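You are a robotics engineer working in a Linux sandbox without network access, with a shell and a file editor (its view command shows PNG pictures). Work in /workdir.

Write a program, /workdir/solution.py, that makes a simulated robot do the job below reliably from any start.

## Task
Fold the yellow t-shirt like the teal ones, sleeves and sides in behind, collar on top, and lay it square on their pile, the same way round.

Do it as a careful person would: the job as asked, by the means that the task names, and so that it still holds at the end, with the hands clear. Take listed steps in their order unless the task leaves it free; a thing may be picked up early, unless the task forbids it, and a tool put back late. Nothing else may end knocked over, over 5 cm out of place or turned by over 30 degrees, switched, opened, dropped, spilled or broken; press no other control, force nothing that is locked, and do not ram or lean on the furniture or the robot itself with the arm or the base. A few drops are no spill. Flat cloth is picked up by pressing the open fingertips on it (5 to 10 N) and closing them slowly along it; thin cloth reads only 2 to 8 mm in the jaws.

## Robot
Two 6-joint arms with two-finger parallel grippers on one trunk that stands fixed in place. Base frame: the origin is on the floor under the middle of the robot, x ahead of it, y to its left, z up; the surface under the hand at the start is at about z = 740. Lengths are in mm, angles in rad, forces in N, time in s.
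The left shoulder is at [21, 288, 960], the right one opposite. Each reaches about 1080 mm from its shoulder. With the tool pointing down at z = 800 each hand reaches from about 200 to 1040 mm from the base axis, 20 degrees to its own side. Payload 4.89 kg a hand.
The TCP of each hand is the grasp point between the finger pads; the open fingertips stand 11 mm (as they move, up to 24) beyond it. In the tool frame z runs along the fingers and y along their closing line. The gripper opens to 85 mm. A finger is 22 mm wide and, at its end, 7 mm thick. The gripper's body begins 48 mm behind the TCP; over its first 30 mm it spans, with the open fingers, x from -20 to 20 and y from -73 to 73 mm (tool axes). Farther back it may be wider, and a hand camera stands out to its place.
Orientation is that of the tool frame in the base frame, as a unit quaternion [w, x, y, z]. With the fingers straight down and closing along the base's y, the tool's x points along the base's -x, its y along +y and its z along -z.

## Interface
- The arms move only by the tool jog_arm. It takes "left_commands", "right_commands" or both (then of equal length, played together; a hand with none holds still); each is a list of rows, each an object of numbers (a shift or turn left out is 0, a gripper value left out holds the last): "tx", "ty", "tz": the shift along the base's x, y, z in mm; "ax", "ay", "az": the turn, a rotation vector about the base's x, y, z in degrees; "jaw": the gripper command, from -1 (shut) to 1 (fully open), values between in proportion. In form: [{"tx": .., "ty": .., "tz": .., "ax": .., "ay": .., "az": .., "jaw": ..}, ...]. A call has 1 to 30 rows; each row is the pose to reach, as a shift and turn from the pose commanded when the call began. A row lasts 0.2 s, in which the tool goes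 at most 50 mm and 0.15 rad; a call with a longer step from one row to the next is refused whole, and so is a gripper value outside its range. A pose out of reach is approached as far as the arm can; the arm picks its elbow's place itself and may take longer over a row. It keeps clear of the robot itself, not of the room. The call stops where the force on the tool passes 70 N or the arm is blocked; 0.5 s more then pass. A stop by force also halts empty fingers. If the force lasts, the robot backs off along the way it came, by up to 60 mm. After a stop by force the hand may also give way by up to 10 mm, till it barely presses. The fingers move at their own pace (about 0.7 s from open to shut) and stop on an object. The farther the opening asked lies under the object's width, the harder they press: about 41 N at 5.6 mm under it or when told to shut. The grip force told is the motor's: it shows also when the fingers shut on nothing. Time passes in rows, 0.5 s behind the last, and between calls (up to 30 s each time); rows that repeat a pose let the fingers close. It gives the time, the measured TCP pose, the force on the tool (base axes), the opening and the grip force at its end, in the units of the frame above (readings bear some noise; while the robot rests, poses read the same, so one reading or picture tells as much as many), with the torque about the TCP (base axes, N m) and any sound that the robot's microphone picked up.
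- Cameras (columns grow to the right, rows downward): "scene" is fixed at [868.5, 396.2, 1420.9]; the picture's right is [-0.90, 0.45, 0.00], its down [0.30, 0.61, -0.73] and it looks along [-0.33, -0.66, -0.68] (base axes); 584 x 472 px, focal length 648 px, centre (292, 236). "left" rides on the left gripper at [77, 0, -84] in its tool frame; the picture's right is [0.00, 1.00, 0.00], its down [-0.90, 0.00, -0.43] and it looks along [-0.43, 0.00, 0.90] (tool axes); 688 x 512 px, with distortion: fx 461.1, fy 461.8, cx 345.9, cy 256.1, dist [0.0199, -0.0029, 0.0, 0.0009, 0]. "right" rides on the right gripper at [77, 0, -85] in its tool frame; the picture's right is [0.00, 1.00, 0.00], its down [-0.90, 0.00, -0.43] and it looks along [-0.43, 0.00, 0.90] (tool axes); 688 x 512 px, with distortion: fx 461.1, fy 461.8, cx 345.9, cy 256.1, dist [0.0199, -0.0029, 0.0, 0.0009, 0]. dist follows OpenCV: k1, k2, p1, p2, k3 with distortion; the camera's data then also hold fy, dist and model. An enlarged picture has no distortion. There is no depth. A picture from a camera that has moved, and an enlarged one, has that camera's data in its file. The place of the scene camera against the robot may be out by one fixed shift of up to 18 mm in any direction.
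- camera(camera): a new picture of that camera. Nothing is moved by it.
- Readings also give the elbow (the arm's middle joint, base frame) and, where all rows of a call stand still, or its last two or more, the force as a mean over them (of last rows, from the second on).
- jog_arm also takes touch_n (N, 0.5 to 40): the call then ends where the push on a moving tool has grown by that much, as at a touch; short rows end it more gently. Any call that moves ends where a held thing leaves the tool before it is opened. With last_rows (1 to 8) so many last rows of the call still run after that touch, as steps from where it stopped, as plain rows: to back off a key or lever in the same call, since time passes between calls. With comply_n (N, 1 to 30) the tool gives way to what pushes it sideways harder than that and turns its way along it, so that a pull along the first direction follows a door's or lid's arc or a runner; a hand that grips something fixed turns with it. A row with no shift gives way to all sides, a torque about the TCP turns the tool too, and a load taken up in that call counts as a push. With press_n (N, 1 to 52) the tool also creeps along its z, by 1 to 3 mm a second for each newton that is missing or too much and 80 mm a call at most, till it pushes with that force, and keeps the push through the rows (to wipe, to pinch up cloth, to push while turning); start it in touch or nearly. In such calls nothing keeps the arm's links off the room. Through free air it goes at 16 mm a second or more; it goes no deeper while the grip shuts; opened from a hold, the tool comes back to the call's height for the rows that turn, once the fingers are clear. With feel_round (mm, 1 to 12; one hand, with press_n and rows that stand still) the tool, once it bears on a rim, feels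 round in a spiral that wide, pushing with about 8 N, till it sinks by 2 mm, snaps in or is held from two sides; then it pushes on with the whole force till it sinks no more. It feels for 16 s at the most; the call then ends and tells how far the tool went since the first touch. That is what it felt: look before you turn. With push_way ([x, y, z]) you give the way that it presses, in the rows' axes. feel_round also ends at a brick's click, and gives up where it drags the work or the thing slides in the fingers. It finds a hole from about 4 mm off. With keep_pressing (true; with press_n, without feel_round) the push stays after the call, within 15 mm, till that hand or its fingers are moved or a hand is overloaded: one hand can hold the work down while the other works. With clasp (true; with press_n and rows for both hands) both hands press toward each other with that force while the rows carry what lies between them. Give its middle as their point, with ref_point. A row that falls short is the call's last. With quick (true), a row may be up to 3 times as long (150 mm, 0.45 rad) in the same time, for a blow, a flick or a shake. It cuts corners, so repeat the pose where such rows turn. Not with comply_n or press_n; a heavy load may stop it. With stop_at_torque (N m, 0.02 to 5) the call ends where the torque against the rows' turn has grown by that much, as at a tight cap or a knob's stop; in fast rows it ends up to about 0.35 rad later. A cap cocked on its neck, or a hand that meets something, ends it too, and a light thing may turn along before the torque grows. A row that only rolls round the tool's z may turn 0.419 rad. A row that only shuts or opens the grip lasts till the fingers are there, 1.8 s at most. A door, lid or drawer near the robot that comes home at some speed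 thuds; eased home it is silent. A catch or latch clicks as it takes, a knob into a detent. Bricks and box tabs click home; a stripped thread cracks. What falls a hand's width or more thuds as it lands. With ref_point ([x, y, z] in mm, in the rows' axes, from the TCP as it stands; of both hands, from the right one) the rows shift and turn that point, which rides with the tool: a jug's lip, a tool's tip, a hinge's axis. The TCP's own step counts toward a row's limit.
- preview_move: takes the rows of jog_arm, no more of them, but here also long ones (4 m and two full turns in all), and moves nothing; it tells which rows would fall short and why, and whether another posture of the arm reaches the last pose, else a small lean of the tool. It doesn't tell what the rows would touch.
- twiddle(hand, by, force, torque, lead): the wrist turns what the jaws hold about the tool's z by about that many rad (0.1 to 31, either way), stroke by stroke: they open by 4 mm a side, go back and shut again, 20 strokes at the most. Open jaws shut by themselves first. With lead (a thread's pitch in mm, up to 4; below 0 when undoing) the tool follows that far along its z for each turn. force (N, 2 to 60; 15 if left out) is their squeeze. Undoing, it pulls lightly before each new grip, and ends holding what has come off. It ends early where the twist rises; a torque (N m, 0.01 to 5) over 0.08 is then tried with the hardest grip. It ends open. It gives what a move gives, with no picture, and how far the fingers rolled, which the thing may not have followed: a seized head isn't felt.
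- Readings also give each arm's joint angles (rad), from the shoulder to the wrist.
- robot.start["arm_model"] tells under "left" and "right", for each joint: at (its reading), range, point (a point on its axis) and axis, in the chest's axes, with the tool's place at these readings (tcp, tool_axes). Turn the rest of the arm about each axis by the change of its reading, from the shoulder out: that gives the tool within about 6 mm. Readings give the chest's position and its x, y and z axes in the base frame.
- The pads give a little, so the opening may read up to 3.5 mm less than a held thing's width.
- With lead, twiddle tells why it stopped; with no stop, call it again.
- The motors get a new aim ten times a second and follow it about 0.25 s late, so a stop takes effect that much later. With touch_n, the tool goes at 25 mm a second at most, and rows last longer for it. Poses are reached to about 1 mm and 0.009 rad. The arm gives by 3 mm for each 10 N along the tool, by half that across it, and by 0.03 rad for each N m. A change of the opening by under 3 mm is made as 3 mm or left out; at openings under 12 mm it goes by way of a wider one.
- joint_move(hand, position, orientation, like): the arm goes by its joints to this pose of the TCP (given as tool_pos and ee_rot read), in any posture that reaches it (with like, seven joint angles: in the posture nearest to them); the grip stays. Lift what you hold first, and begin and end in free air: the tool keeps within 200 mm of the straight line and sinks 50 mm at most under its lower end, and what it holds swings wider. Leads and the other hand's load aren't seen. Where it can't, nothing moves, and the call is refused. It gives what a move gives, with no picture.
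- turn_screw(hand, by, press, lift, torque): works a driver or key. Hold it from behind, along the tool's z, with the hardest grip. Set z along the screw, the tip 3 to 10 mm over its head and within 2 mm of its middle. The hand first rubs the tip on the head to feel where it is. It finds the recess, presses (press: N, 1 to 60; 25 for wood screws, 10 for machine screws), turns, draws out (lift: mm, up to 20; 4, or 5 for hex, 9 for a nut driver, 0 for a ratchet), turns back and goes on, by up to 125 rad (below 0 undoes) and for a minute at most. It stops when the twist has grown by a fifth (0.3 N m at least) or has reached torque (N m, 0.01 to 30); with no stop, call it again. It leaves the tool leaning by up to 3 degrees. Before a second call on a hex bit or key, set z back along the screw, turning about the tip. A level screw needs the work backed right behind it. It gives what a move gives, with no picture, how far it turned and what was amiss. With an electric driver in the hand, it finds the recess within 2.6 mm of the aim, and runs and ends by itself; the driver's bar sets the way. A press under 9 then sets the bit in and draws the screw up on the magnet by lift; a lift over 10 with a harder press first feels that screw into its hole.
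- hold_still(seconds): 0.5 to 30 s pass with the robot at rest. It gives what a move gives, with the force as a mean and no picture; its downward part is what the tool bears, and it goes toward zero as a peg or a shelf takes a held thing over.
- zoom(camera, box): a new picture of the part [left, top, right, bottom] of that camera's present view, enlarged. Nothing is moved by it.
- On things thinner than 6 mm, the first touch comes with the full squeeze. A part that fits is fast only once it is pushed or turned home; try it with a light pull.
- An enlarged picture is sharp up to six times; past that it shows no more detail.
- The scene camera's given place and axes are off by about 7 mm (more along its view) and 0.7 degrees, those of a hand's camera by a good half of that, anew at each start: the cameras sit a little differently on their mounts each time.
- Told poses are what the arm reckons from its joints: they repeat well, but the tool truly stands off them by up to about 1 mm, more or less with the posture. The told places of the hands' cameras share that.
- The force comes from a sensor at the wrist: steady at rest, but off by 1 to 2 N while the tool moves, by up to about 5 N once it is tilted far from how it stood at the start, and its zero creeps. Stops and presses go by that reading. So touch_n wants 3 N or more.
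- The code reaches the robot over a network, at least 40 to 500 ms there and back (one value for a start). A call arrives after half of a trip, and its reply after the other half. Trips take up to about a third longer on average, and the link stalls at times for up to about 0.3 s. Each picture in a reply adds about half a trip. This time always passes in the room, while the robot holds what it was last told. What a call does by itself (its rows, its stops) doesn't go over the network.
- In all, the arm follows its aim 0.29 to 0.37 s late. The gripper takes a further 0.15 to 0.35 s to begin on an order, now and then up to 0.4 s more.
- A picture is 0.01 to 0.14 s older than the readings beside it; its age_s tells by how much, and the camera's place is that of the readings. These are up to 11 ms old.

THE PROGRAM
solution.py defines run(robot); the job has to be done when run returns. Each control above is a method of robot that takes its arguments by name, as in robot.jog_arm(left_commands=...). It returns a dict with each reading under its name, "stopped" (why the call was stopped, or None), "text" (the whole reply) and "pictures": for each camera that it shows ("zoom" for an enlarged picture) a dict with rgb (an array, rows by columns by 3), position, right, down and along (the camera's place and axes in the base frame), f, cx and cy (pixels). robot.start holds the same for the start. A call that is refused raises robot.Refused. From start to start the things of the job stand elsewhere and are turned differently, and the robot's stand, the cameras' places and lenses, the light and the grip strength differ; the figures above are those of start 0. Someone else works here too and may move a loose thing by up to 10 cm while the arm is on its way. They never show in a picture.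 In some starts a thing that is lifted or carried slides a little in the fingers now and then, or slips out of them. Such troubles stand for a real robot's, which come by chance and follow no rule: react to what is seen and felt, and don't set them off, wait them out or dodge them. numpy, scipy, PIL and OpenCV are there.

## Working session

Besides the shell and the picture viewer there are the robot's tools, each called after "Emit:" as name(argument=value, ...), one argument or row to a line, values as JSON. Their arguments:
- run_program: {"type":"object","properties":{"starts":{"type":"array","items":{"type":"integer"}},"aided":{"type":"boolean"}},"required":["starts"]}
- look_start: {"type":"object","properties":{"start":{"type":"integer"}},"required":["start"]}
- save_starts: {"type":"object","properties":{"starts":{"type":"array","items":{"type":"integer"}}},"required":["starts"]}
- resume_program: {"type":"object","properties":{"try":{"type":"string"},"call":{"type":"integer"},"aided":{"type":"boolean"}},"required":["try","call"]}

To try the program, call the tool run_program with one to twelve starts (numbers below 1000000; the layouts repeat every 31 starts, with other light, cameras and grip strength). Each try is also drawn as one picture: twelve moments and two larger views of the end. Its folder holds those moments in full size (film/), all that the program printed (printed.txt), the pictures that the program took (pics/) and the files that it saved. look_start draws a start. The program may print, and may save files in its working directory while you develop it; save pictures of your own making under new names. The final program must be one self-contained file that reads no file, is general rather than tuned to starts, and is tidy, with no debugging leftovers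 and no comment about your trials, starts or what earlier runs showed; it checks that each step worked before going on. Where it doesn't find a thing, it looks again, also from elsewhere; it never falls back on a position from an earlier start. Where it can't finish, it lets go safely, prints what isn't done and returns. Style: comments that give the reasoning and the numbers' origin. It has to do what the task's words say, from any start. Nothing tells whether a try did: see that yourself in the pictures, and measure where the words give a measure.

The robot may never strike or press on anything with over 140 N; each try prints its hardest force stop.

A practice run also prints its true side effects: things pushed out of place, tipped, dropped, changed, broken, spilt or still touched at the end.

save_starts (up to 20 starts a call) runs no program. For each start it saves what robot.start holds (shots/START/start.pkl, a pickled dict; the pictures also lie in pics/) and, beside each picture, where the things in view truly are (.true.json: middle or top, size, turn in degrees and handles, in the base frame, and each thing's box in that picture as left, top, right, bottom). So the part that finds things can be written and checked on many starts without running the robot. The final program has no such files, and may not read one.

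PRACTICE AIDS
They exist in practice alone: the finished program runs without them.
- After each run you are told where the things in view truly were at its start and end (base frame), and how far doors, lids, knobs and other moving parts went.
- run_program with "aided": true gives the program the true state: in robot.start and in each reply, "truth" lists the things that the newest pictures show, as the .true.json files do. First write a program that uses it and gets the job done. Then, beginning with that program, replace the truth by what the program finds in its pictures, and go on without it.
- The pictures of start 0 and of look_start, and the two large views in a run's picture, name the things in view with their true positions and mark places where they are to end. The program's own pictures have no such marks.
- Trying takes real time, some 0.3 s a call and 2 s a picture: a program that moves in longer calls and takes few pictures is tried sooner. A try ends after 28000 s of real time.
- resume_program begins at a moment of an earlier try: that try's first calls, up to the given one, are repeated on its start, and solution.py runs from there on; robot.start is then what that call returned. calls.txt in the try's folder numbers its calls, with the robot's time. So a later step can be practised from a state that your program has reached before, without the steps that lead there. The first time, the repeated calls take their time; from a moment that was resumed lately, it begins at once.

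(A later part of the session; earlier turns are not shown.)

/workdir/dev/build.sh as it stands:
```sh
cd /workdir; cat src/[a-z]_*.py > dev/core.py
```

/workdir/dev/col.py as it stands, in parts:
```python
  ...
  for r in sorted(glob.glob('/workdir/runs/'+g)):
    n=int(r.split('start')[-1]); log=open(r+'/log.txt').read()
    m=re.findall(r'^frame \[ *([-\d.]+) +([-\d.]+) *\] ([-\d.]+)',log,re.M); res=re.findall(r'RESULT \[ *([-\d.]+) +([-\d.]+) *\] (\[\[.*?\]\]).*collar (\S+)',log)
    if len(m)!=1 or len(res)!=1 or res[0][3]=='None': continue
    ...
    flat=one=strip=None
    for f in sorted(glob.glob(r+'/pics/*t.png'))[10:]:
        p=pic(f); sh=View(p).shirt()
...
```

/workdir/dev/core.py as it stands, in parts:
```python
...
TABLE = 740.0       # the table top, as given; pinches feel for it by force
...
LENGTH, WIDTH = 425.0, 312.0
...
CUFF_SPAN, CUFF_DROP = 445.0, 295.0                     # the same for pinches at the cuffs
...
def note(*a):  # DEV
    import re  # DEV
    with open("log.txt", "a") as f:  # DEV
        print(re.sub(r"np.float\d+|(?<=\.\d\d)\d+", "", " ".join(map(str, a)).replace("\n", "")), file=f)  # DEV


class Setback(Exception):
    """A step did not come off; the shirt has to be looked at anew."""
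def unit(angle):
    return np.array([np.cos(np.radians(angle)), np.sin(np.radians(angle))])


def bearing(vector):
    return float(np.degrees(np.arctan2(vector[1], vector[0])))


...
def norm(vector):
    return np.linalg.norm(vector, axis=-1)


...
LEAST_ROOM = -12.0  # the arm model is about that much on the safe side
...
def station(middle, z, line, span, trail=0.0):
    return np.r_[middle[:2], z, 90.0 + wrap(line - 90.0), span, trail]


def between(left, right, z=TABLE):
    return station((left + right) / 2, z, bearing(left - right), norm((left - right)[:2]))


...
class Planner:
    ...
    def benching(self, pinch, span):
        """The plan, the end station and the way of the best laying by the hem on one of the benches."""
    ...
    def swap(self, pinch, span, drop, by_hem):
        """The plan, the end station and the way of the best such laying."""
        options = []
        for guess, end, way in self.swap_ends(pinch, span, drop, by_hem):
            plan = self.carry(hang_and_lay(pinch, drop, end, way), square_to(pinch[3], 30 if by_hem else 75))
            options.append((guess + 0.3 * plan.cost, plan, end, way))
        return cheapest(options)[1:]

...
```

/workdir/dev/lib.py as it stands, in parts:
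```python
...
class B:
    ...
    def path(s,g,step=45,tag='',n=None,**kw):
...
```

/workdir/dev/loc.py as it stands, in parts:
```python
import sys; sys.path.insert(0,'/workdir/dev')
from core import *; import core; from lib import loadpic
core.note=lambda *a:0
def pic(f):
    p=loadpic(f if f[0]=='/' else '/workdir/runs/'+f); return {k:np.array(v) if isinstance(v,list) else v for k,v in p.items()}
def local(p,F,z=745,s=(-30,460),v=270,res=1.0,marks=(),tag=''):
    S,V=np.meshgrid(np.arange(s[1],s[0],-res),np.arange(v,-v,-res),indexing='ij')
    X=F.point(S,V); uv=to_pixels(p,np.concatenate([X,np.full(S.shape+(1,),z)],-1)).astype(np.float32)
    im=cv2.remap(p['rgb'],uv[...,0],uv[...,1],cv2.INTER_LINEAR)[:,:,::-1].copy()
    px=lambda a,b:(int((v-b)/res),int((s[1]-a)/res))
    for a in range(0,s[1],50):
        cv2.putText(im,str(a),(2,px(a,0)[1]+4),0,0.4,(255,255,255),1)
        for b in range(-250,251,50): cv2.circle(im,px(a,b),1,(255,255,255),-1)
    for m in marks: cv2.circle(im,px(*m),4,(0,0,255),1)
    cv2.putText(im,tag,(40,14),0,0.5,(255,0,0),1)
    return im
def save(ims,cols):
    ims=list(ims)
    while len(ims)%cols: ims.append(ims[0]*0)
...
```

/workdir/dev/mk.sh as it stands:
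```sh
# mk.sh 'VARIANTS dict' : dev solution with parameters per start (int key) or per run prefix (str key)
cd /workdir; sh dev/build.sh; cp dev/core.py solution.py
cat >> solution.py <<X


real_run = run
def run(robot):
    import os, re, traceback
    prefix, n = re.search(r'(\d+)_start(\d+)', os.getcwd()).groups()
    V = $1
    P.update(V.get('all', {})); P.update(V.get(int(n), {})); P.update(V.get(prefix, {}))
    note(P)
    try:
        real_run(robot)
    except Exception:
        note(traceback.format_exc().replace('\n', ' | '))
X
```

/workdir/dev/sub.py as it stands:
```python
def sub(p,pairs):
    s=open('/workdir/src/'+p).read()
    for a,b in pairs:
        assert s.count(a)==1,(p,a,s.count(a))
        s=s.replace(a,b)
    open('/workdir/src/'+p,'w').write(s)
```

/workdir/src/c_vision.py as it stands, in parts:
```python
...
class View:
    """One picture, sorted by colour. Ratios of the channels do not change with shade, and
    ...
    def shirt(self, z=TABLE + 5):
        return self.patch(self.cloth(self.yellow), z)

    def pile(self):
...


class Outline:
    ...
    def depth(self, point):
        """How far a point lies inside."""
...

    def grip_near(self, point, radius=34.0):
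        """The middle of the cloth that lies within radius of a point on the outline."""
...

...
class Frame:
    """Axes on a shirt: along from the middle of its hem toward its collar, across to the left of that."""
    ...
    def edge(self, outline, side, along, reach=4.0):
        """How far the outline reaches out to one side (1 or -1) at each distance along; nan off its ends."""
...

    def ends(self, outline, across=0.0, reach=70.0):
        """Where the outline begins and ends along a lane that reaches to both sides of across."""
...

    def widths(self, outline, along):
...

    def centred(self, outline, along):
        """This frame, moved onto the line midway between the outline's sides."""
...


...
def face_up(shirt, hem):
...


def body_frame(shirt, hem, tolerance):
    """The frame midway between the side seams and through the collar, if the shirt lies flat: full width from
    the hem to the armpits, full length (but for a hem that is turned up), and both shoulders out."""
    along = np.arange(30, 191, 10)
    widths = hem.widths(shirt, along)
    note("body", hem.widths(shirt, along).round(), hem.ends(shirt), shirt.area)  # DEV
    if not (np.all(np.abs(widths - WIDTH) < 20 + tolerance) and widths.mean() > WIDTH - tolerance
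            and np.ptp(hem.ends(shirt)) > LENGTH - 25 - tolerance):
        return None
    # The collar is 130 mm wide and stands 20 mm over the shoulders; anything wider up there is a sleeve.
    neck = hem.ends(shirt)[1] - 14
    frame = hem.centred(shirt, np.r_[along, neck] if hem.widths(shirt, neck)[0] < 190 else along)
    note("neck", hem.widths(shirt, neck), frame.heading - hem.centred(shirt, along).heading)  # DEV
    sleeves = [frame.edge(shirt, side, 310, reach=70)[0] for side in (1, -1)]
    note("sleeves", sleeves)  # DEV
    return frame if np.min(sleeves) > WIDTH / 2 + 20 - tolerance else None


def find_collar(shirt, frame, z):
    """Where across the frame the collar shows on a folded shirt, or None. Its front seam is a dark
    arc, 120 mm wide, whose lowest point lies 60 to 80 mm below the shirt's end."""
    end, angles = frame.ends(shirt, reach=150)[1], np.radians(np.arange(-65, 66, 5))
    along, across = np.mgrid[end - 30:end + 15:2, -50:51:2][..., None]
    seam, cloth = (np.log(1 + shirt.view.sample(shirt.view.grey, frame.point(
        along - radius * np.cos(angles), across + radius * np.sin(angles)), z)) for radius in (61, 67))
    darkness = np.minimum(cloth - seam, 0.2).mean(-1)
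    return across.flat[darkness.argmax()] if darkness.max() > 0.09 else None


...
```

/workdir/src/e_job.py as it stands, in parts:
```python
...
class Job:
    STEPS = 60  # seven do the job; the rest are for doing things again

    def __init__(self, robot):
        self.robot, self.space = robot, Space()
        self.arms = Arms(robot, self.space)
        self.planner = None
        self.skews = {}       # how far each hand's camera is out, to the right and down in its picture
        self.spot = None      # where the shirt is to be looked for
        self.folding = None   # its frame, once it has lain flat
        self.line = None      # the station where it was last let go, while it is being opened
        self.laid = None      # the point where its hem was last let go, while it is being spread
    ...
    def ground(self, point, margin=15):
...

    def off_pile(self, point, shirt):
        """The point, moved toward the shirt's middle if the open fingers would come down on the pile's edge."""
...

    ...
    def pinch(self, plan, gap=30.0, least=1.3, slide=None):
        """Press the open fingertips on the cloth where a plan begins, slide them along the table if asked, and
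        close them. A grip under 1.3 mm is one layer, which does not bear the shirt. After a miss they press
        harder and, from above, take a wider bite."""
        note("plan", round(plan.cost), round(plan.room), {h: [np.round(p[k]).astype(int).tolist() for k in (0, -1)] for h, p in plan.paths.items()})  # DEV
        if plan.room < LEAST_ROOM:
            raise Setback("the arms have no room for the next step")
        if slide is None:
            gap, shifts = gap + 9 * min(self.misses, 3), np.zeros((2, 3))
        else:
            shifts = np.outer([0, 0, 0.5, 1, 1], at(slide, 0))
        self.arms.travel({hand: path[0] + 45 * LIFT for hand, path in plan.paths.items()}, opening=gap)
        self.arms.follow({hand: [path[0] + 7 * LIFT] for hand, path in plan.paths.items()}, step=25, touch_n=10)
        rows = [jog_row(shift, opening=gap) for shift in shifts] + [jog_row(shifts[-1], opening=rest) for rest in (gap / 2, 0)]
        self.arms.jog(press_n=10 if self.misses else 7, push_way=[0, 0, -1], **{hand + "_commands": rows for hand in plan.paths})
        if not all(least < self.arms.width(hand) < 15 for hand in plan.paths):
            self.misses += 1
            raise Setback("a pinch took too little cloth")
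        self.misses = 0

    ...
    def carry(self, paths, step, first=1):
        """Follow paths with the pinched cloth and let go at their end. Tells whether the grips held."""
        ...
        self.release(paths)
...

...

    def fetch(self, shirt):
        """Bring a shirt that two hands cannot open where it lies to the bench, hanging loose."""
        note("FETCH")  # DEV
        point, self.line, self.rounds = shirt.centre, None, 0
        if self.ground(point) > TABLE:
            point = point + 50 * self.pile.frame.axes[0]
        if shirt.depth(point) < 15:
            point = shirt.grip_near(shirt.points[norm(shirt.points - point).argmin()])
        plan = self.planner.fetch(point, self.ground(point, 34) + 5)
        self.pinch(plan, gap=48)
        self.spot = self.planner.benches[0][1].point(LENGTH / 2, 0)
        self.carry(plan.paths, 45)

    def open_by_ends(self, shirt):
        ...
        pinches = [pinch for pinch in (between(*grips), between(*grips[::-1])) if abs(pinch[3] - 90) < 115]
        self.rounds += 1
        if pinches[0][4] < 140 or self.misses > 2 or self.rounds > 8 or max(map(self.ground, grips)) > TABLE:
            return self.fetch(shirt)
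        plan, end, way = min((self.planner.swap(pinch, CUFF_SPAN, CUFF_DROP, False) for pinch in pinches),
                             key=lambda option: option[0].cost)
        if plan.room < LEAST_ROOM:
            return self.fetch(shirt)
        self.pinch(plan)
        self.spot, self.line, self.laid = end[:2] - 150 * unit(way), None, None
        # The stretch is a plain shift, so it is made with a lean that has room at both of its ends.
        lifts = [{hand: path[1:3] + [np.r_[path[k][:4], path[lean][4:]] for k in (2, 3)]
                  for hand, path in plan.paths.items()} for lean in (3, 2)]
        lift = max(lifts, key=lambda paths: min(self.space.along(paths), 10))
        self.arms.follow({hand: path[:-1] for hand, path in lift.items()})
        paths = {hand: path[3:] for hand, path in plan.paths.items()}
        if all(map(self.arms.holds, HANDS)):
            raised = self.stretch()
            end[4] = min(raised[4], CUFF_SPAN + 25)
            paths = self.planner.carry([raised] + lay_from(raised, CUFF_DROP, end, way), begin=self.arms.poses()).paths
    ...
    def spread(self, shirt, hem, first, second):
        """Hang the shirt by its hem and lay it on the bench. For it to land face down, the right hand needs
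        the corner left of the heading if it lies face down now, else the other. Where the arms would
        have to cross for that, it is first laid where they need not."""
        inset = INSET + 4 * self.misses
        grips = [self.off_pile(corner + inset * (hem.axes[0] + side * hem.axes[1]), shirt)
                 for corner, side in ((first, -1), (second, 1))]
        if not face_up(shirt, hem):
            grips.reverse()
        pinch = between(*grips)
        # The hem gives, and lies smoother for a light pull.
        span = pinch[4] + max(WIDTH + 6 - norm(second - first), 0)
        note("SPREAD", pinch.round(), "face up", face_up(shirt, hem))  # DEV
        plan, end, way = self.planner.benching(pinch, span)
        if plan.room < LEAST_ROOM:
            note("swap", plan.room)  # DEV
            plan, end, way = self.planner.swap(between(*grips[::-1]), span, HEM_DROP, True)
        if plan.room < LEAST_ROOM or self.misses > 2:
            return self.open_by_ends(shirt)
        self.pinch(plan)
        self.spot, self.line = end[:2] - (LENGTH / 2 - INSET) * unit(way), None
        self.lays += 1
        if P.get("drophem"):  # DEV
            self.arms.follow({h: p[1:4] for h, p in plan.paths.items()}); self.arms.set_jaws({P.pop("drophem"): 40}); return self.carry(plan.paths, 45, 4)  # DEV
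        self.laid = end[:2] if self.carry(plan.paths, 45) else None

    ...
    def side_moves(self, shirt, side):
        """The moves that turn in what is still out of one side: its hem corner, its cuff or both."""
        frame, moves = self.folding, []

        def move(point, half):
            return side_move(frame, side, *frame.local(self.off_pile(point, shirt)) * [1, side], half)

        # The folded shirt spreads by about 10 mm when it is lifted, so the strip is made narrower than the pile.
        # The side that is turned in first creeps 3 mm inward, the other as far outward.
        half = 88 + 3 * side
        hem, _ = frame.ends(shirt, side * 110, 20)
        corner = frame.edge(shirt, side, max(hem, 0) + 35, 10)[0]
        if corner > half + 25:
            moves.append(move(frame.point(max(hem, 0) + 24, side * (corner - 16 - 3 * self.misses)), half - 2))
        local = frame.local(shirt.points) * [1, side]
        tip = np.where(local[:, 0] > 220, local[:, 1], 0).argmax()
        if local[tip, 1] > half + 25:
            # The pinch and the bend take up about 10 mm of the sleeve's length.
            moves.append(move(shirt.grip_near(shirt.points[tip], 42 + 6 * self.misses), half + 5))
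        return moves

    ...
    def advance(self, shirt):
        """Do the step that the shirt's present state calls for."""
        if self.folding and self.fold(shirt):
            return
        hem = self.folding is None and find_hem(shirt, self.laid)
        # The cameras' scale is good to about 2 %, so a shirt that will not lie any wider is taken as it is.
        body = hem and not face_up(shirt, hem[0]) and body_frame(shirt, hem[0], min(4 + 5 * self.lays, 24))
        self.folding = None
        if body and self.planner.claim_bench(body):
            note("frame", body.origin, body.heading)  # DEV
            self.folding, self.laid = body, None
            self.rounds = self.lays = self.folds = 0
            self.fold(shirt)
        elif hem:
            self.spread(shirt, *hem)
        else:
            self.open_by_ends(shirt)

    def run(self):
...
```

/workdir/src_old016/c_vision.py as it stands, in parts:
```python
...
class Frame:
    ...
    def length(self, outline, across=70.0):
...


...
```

View /tmp/b.png

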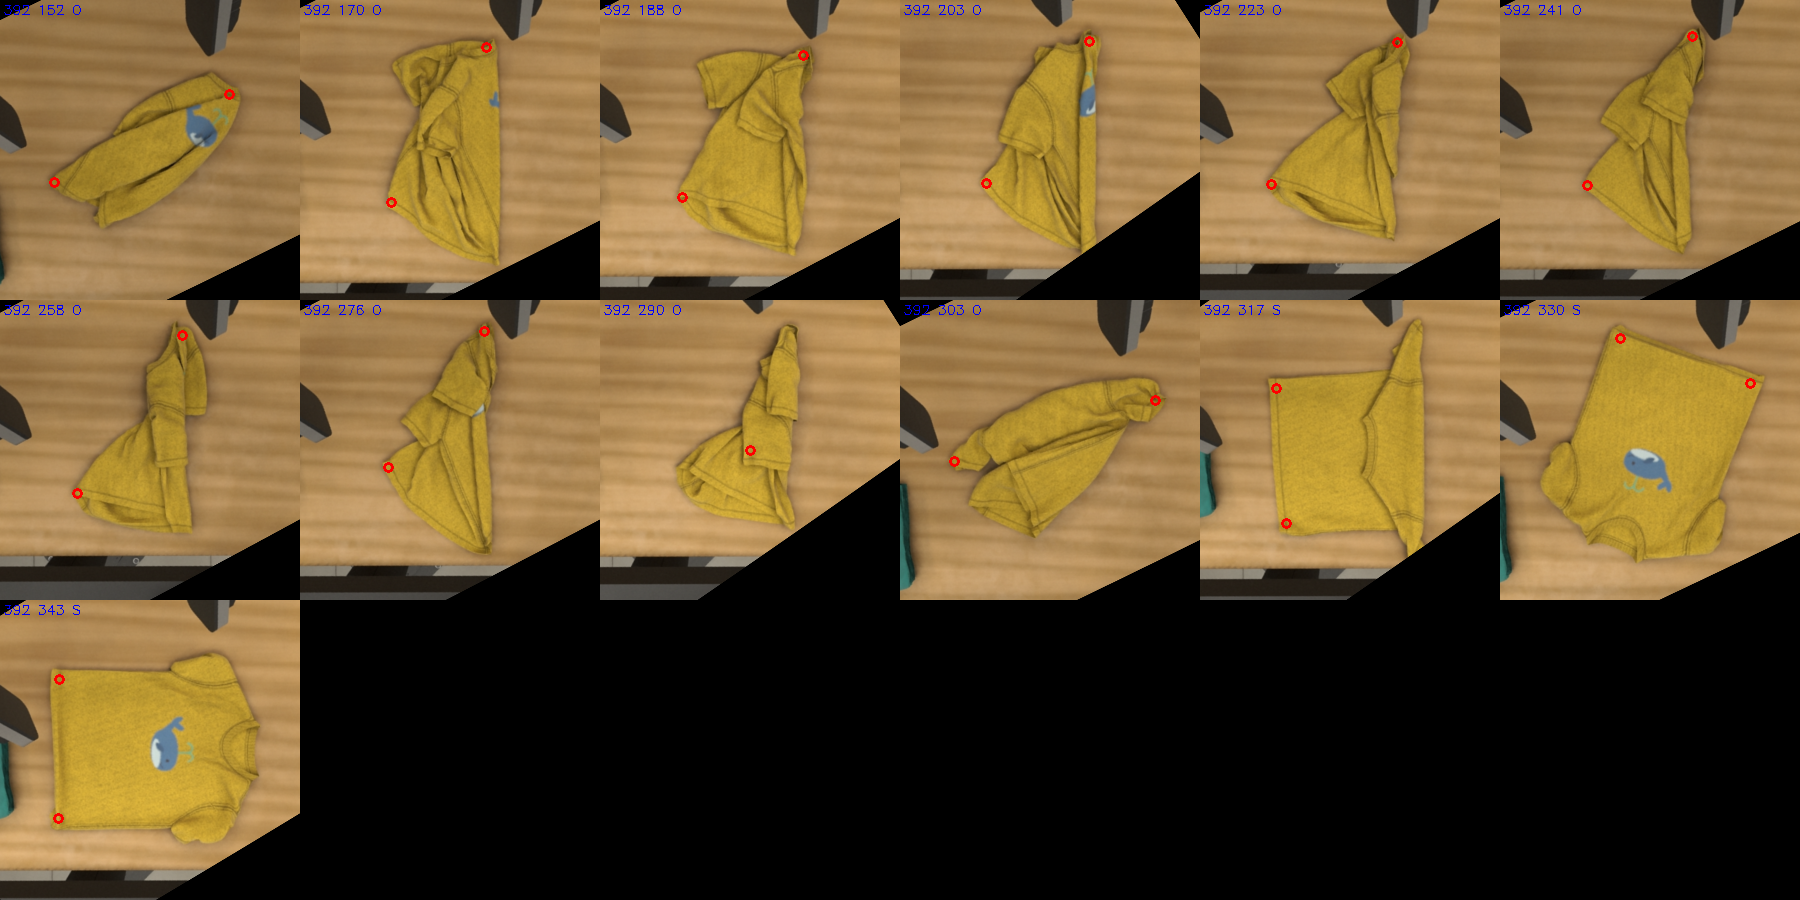

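View /tmp/a.png

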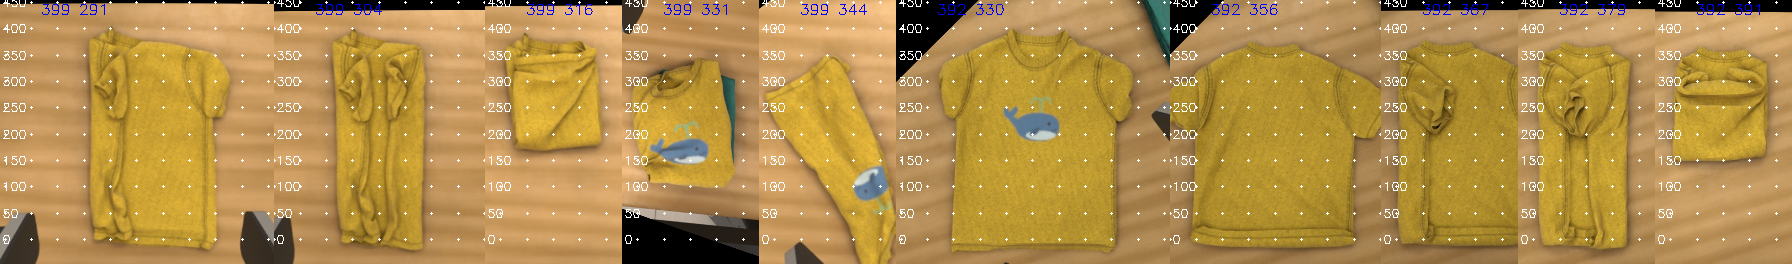

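```bash
cd /workdir/dev && python - <<'E'
from sub import sub
s=open('/workdir/src/e_job.py').read()
a=s[s.index('    def fetch(self, shirt):'):s.index('        self.pinch(plan)\n        self.spot, self.line, self.laid = end[:2] - 150')]
sub('e_job.py',[(a,'''    def fetch(self, shirt, end=None):
        """Lift the shirt clear with one hand, by an end or else by its middle, and trail it out over the bench."""
        point = shirt.centre if end is None else end
        note("FETCH", point, end is None)  # DEV
        if end is None and self.ground(point) > TABLE:
            point = point + 50 * self.pile.frame.axes[0]
        if end is None and shirt.depth(point) < 15:
            point = shirt.grip_near(shirt.points[norm(shirt.points - point).argmin()])
        plan = self.planner.fetch(point, self.ground(point, 34) + 5)
        if end is not None and (plan.room < LEAST_ROOM or self.misses > 4):
            return self.fetch(shirt)
        self.pinch(plan, gap=48 if end is None else 36)
        self.spot = self.planner.benches[0][1].point(LENGTH / 2, 0)
        # Hung by a hem corner or a cuff, the far end is the opposite one. Hung by its middle, it has to be
        # hung once more for that.
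        (*_, before, last), = plan.paths.values()
        self.line, self.rounds = station(last, TABLE, bearing(last - before) + 90, 0), self.ROUNDS * (end is None)
        self.carry(plan.paths, 45)

    def far_ends(self, shirt):
        """The two points farthest apart. If the shirt has just been hung, what hung lowest then is a cuff or
        a hem corner: that is taken, with the point farthest from it."""
        apart = norm(shirt.points[:, None] - shirt.points)
        if self.line is None:
            first = apart.max(1).argmax()
        else:
            first = np.abs((shirt.points - self.line[:2]) @ unit(self.line[3] + 90)).argmax()
        return shirt.points[[first, apart[first].argmax()]]

    def open_by_ends(self, shirt, ends):
        """Hang the shirt by two ends and lay it out. The cuffs are the pair that best leaves the hem open; a hem
        corner and the opposite cuff lead to them in the next round. If the rounds lead nowhere, it is fetched."""
        grips = [self.off_pile(shirt.grip_near(end, 28 + 8 * min(self.misses, 3)), shirt) for end in ends]
        note("OPEN", grips)  # DEV
        pinches = [pinch for pinch in (between(*grips), between(*grips[::-1])) if abs(pinch[3] - 90) < 115]
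        if pinches[0][4] < 140 or max(map(self.ground, grips)) > TABLE:
            return self.fetch(shirt)
        if self.misses > 2 or self.rounds >= self.ROUNDS:
            return self.fetch(shirt, grips[self.misses % 2])
        plan, end, way = min((self.planner.swap(pinch, CUFF_SPAN, CUFF_DROP, False) for pinch in pinches),
                             key=lambda option: option[0].cost)
        if plan.room < LEAST_ROOM:
            return self.fetch(shirt, grips[0])
'''),
('''        self.spot, self.line, self.laid = end[:2] - 150 * unit(way), None, None
''','''        self.spot, self.line, self.laid = end[:2] - 150 * unit(way), None, None
        self.rounds += 1
'''),
('''    STEPS = 60  # seven do the job; the rest are for doing things again
''','''    STEPS = 60  # seven do the job; the rest are for doing things again
    ROUNDS = 3  # of hanging the shirt one way, before another way is tried
'''),
('''        if plan.room < LEAST_ROOM:
            raise Setback("the arms have no room for the next step")
        if slide is None:
            gap, shifts = gap + 9 * min(self.misses, 3), np.zeros((2, 3))
''','''        misses, self.misses = self.misses, self.misses + 1
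        if plan.room < LEAST_ROOM:
            raise Setback("the arms have no room for the next step")
        if slide is None:
            gap, shifts = min(gap + 9 * misses, 66), np.zeros((2, 3))
'''),
('press_n=10 if self.misses else 7','press_n=10 if misses else 7'),
('''            self.misses += 1
            raise Setback("a pinch took''','''            raise Setback("a pinch took'''),
('''        plan, end, way = self.planner.benching(pinch, span)
        if plan.room < LEAST_ROOM:
''','''        plan, end, way = self.planner.benching(pinch, span)
        if plan.room < LEAST_ROOM or abs(pinch[3] - 90) > 125:
'''),
('''            return self.open_by_ends(shirt)
        self.pinch(plan)
        self.spot, self.line = end[:2] - (LENGTH''','''            return self.open_by_ends(shirt, self.far_ends(shirt))
        self.pinch(plan)
        self.spot, self.line = end[:2] - (LENGTH'''),
('''        # The folded shirt spreads by about 10 mm when it is lifted, so the strip is made narrower than the pile.
        # The side that is turned in first creeps 3 mm inward, the other as far outward.
        half = 88 + 3 * side
''','''        # The folded shirt spreads by 5 to 10 mm when it is lifted, so the strip is made that much narrower than the pile.
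        half = 91
'''),
('''        elif hem:
            self.spread(shirt, *hem)
        else:
            self.open_by_ends(shirt)
''','''        elif not hem:
            self.open_by_ends(shirt, self.far_ends(shirt))
        elif self.lays % (self.ROUNDS + 1) < self.ROUNDS:
            self.spread(shirt, *hem)
        else:
            # A hem that is rolled up or held off its side seams stays so; hanging by the cuffs shakes that out.
            self.lays, self.rounds = self.lays + 1, 0
            self.open_by_ends(shirt, [sleeve_tip(shirt, hem[0], side) for side in (1, -1)])
'''),
('''        local = frame.local(shirt.points) * [1, side]
        tip = np.where(local[:, 0] > 220, local[:, 1], 0).argmax()
        if local[tip, 1] > half + 25:
            # The pinch and the bend take up about 10 mm of the sleeve's length.
            moves.append(move(shirt.grip_near(shirt.points[tip], 42 + 6 * self.misses), half + 5))
''','''        tip = sleeve_tip(shirt, frame, side)
        if side * frame.local(tip)[1] > half + 25:
            # The pinch and the bend take up about 10 mm of the sleeve's length.
            moves.append(move(shirt.grip_near(tip, 42 + 6 * self.misses), half + 5))
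'''),
])
s=open('/workdir/src/c_vision.py').read()
a=s[s.index('    # The collar is 130 mm wide'):s.index('def find_collar')]
sub('c_vision.py',[(a,'''    # The collar is 130 mm wide and stands 20 mm over the shoulders. Where the top is wider or off
    # to one side, the body is twisted.
    neck = hem.ends(shirt)[1] - 14
    frame = hem.centred(shirt, np.r_[along, neck])
    note("neck", hem.widths(shirt, neck), frame.heading - hem.centred(shirt, along).heading)  # DEV
    if hem.widths(shirt, neck)[0] > 190 or abs(frame.heading - hem.centred(shirt, along).heading) > 3:
        return None
    sleeves = [side * frame.local(sleeve_tip(shirt, frame, side))[1] for side in (1, -1)]
    note("sleeves", sleeves)  # DEV
    return frame if min(sleeves) > WIDTH / 2 + 20 - tolerance else None


'''),
('''def body_frame(''','''def sleeve_tip(shirt, frame, side):
    """The point that lies farthest out to one side, above the armpits."""
    local = frame.local(shirt.points)
    return shirt.points[np.where(local[:, 0] > 220, side * local[:, 1], -np.inf).argmax()]


def body_frame('''),
('''and both shoulders out."""''','''the collar at the top, both shoulders out."""''')])
E
cd .. && sed -n '/def body_frame/,/^def find_collar/p' src/c_vision.py; python - <<'E'
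import sys,glob,re,os; sys.path.insert(0,'/workdir/dev')
os.system('sh /workdir/dev/build.sh')
from loc import *
out=[]
for r in sorted(glob.glob('/workdir/runs/02[12389]*')):
    log=open(r+'/log.txt').read()
    for m in re.findall(r'^frame \[ *([-\d.]+) +([-\d.]+) *\] ([-\d.]+)',log,re.M)[:1]:
        F=Frame([float(m[0]),float(m[1])],float(m[2])); flat=None
        for f in sorted(glob.glob(r+'/pics/*t.png'))[10:]:
            p=pic(f); sh=View(p).shirt()
            if sh and sh.area>105000 and abs(F.ends(sh)[0])<25 and not face_up(sh,F) and min(F.edge(sh,1,120)[0],F.edge(sh,-1,120)[0])>135: flat=sh
            if flat and sh and sh.area<100000: break
        if flat:
            al=np.arange(30,191,10); neck=F.ends(flat)[1]-14
            out.append((os.path.basename(r)[1:].replace('_start','/'),round(F.widths(flat,neck)[0]),round(F.centred(flat,np.r_[al,neck]).heading-F.centred(flat,al).heading,1),body_frame(flat,F,14) is not None))
print(out)
E
```

```text
def body_frame(shirt, hem, tolerance):
    """The frame midway between the side seams and through the collar, if the shirt lies flat: full width from
    the hem to the armpits, full length (but for a hem that is turned up), the collar at the top, both shoulders out."""
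    along = np.arange(30, 191, 10)
    widths = hem.widths(shirt, along)
    note("body", hem.widths(shirt, along).round(), hem.ends(shirt), shirt.area)  # DEV
    if not (np.all(np.abs(widths - WIDTH) < 20 + tolerance) and widths.mean() > WIDTH - tolerance
            and np.ptp(hem.ends(shirt)) > LENGTH - 25 - tolerance):
        return None
    # The collar is 130 mm wide and stands 20 mm over the shoulders. Where the top is wider or off
    # to one side, the body is twisted.
    neck = hem.ends(shirt)[1] - 14
    frame = hem.centred(shirt, np.r_[along, neck])
    note("neck", hem.widths(shirt, neck), frame.heading - hem.centred(shirt, along).heading)  # DEV
    if hem.widths(shirt, neck)[0] > 190 or abs(frame.heading - hem.centred(shirt, along).heading) > 3:
        return None
    sleeves = [side * frame.local(sleeve_tip(shirt, frame, side))[1] for side in (1, -1)]
    note("sleeves", sleeves)  # DEV
    return frame if min(sleeves) > WIDTH / 2 + 20 - tolerance else None


def find_collar(shirt, frame, z):
[('21/0', 141, -0.0, True), ('21/12', 148, 0.4, True), ('21/15', 143, 0.3, True), ('21/19', 144, 0.7, True), ('21/2', 145, 0.3, True), ('21/21', 140, 0.5, True), ('21/23', 141, 1.0, True), ('21/26', 145, 1.0, True), ('21/28', 148, 0.6, True), ('21/5', 140, 1.3, True), ('21/6', 150, 0.6, True), ('21/8', 140, 0.7, True), ('22/314', 153, -0.3, True), ('22/315', 141, 0.4, True), ('22/317', 143, 0.5, True), ('22/319', 147, 0.2, True), ('22/320', 140, 0.7, True), ('22/323', 116, 2.7, True), ('22/326', 151, -0.4, True), ('22/328', 145, -0.3, True), ('22/334', 136, 1.0, True), ('22/336', 137, 0.4, True), ('22/338', 114, 2.1, True), ('22/339', 146, 0.3, True), ('23/343', 150, -0.1, True), ('23/345', 132, -0.7, True), ('23/346', 145, 0.1, True), ('23/348', 143, 0.2, True),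 ('23/352', 152, -0.0, True), ('23/354', 137, 1.1, True), ('23/358', 153, 0.0, True), ('23/360', 146, 1.1, True), ('23/364', 153, -0.2, True), ('23/365', 134, 1.4, True), ('23/367', 123, 1.4, True), ('23/369', 143, 0.8, True), ('28/372', 144, -0.0, True), ('28/373', 149, 0.2, True), ('28/375', 147, -0.5, True), ('28/377', 145, 0.4, True), ('28/378', 147, 0.7, True), ('28/380', 143, 1.3, True), ('28/381', 148, 0.3, True), ('28/382', 143, -1.2, True), ('28/384', 140, 2.1, True), ('28/386', 142, 1.7, True), ('28/387', 146, 0.5, True), ('28/395', 153, -0.0, True), ('29/374', 141, -0.1, True), ('29/388', 144, 1.0, True), ('29/390', 149, 0.3, True), ('29/392', 135, 2.3, True), ('29/393', 144, 0.4, True), ('29/394', 135, 1.0, True), ('29/397', 140, 0.7, True), ('29/398', 139, -0.0, True), ('29/399', 146, 0.3, True), ('29/400', 146, 0.5, True), ('29/401', 138, 0.5, True), ('29/402', 141, 1.9, True)]
```

```bash
cd /workdir/dev && python - <<'E'
from sub import sub
sub('e_job.py',[('''        self.spot = self.planner.benches[0][1].point(LENGTH / 2, 0)
''','''        self.spot, self.laid = self.planner.benches[0][1].point(LENGTH / 2, 0), None
''')])
E
sh build.sh; cd /tmp;  (OMP_NUM_THREADS=1 python /workdir/dev/dry.py "[0,5]" "{'redo':1,'steps':12}" > /tmp/d1.txt 2>&1 &) ; OMP_NUM_THREADS=1 python /workdir/dev/dry.py "[26,28]" "{'redo':1,'steps':12}" > /tmp/d2.txt 2>&1; sleep 15; cut -c1-250 /tmp/d1.txt /tmp/d2.txt; cd /workdir;  sh dev/mk.sh "{'all':dict(steps=21,redo=1)}" && python -c "import solution"
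```

```text
Folding it anew: test
    FETCH [623.5  205.2] True
0 worst 2 robot s 205 cpu 46 [] [38, 40, 60, 90] 82/14 22/10 [ 820. -140.] 180.0 22/8 (w12:2) 4/13 11/19 30/41 38/6
Folding it anew: test
    FETCH [3.9e+02 3.2e-01] True
5 worst -3 robot s 211 cpu 68 [] [149, 164, 166, 189] 94/14 230/9 [720.  40.] 260.0 8/13 11/24 122/20 36/15 23/6
Folding it anew: test
    FETCH [529.3 126.4] True
26 worst -4 robot s 223 cpu 42 [] [452, 539, 604, 1104] 134/-2 102/17 [860. 120.] 240.0 108/18 38/22 147/12 46/9 49/6
Folding it anew: test
    FETCH [471.0  41.0] True
28 worst -2 robot s 220 cpu 71 [] [246, 262, 265, 267] 51/10 25/17 [ 740. -240.] 190.0 97/14 33/16 72/16 0/41 14/6
```

```bash
cd /workdir; ls; ls src dev; wc -l src/*.py solution.py; tail -30 solution.py
```

```text
dev
pics
runs
shots
solution.py
src
src_old016
src_old020
src_old021
src_old027
start0
dev:
__pycache__
bt.py
build.sh
cal.py
ce.py
col.py
core.py
data.py
dry.py
fake.py
final.sh
fit.py
flt.py
grip.py
lib.py
loc.py
maps.pkl
maps.py
mk.sh
mkr.sh
ov.py
plantest.py
res.py
res2.py
seq.py
seq2.py
sheet.py
st2.py
stages.py
sub.py
sum.py
tail.py
tr.py
two.py

src:
a_head.py
b_arms.py
c_vision.py
d_plan.py
e_job.py
f_run.py
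    74 src/a_head.py
   317 src/b_arms.py
   304 src/c_vision.py
   270 src/d_plan.py
   409 src/e_job.py
     5 src/f_run.py
  1392 solution.py
  2771 total
                elif left:
                    self.advance(shirt)
            except (Setback, self.robot.Refused) as setback:
                print("Setback:", setback)
                note("SETBACK", setback)  # DEV
                self.let_go()
            except ValueError:
                print("Setback: the shirt's outline cannot be measured")
                import traceback; note(traceback.format_exc().replace("\n", " | "))  # DEV
                self.folding, self.misses = None, self.misses + 1
                self.let_go()
        return undone


def run(robot):
    undone = Job(robot).run()
    print("Not done: " + "; ".join(undone) if undone else "The shirt lies folded on the pile.")


real_run = run
def run(robot):
    import os, re, traceback
    prefix, n = re.search(r'(\d+)_start(\d+)', os.getcwd()).groups()
    V = {'all':dict(steps=21,redo=1)}
    P.update(V.get('all', {})); P.update(V.get(int(n), {})); P.update(V.get(prefix, {}))
    note(P)
    try:
        real_run(robot)
    except Exception:
        note(traceback.format_exc().replace('\n', ' | '))
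```

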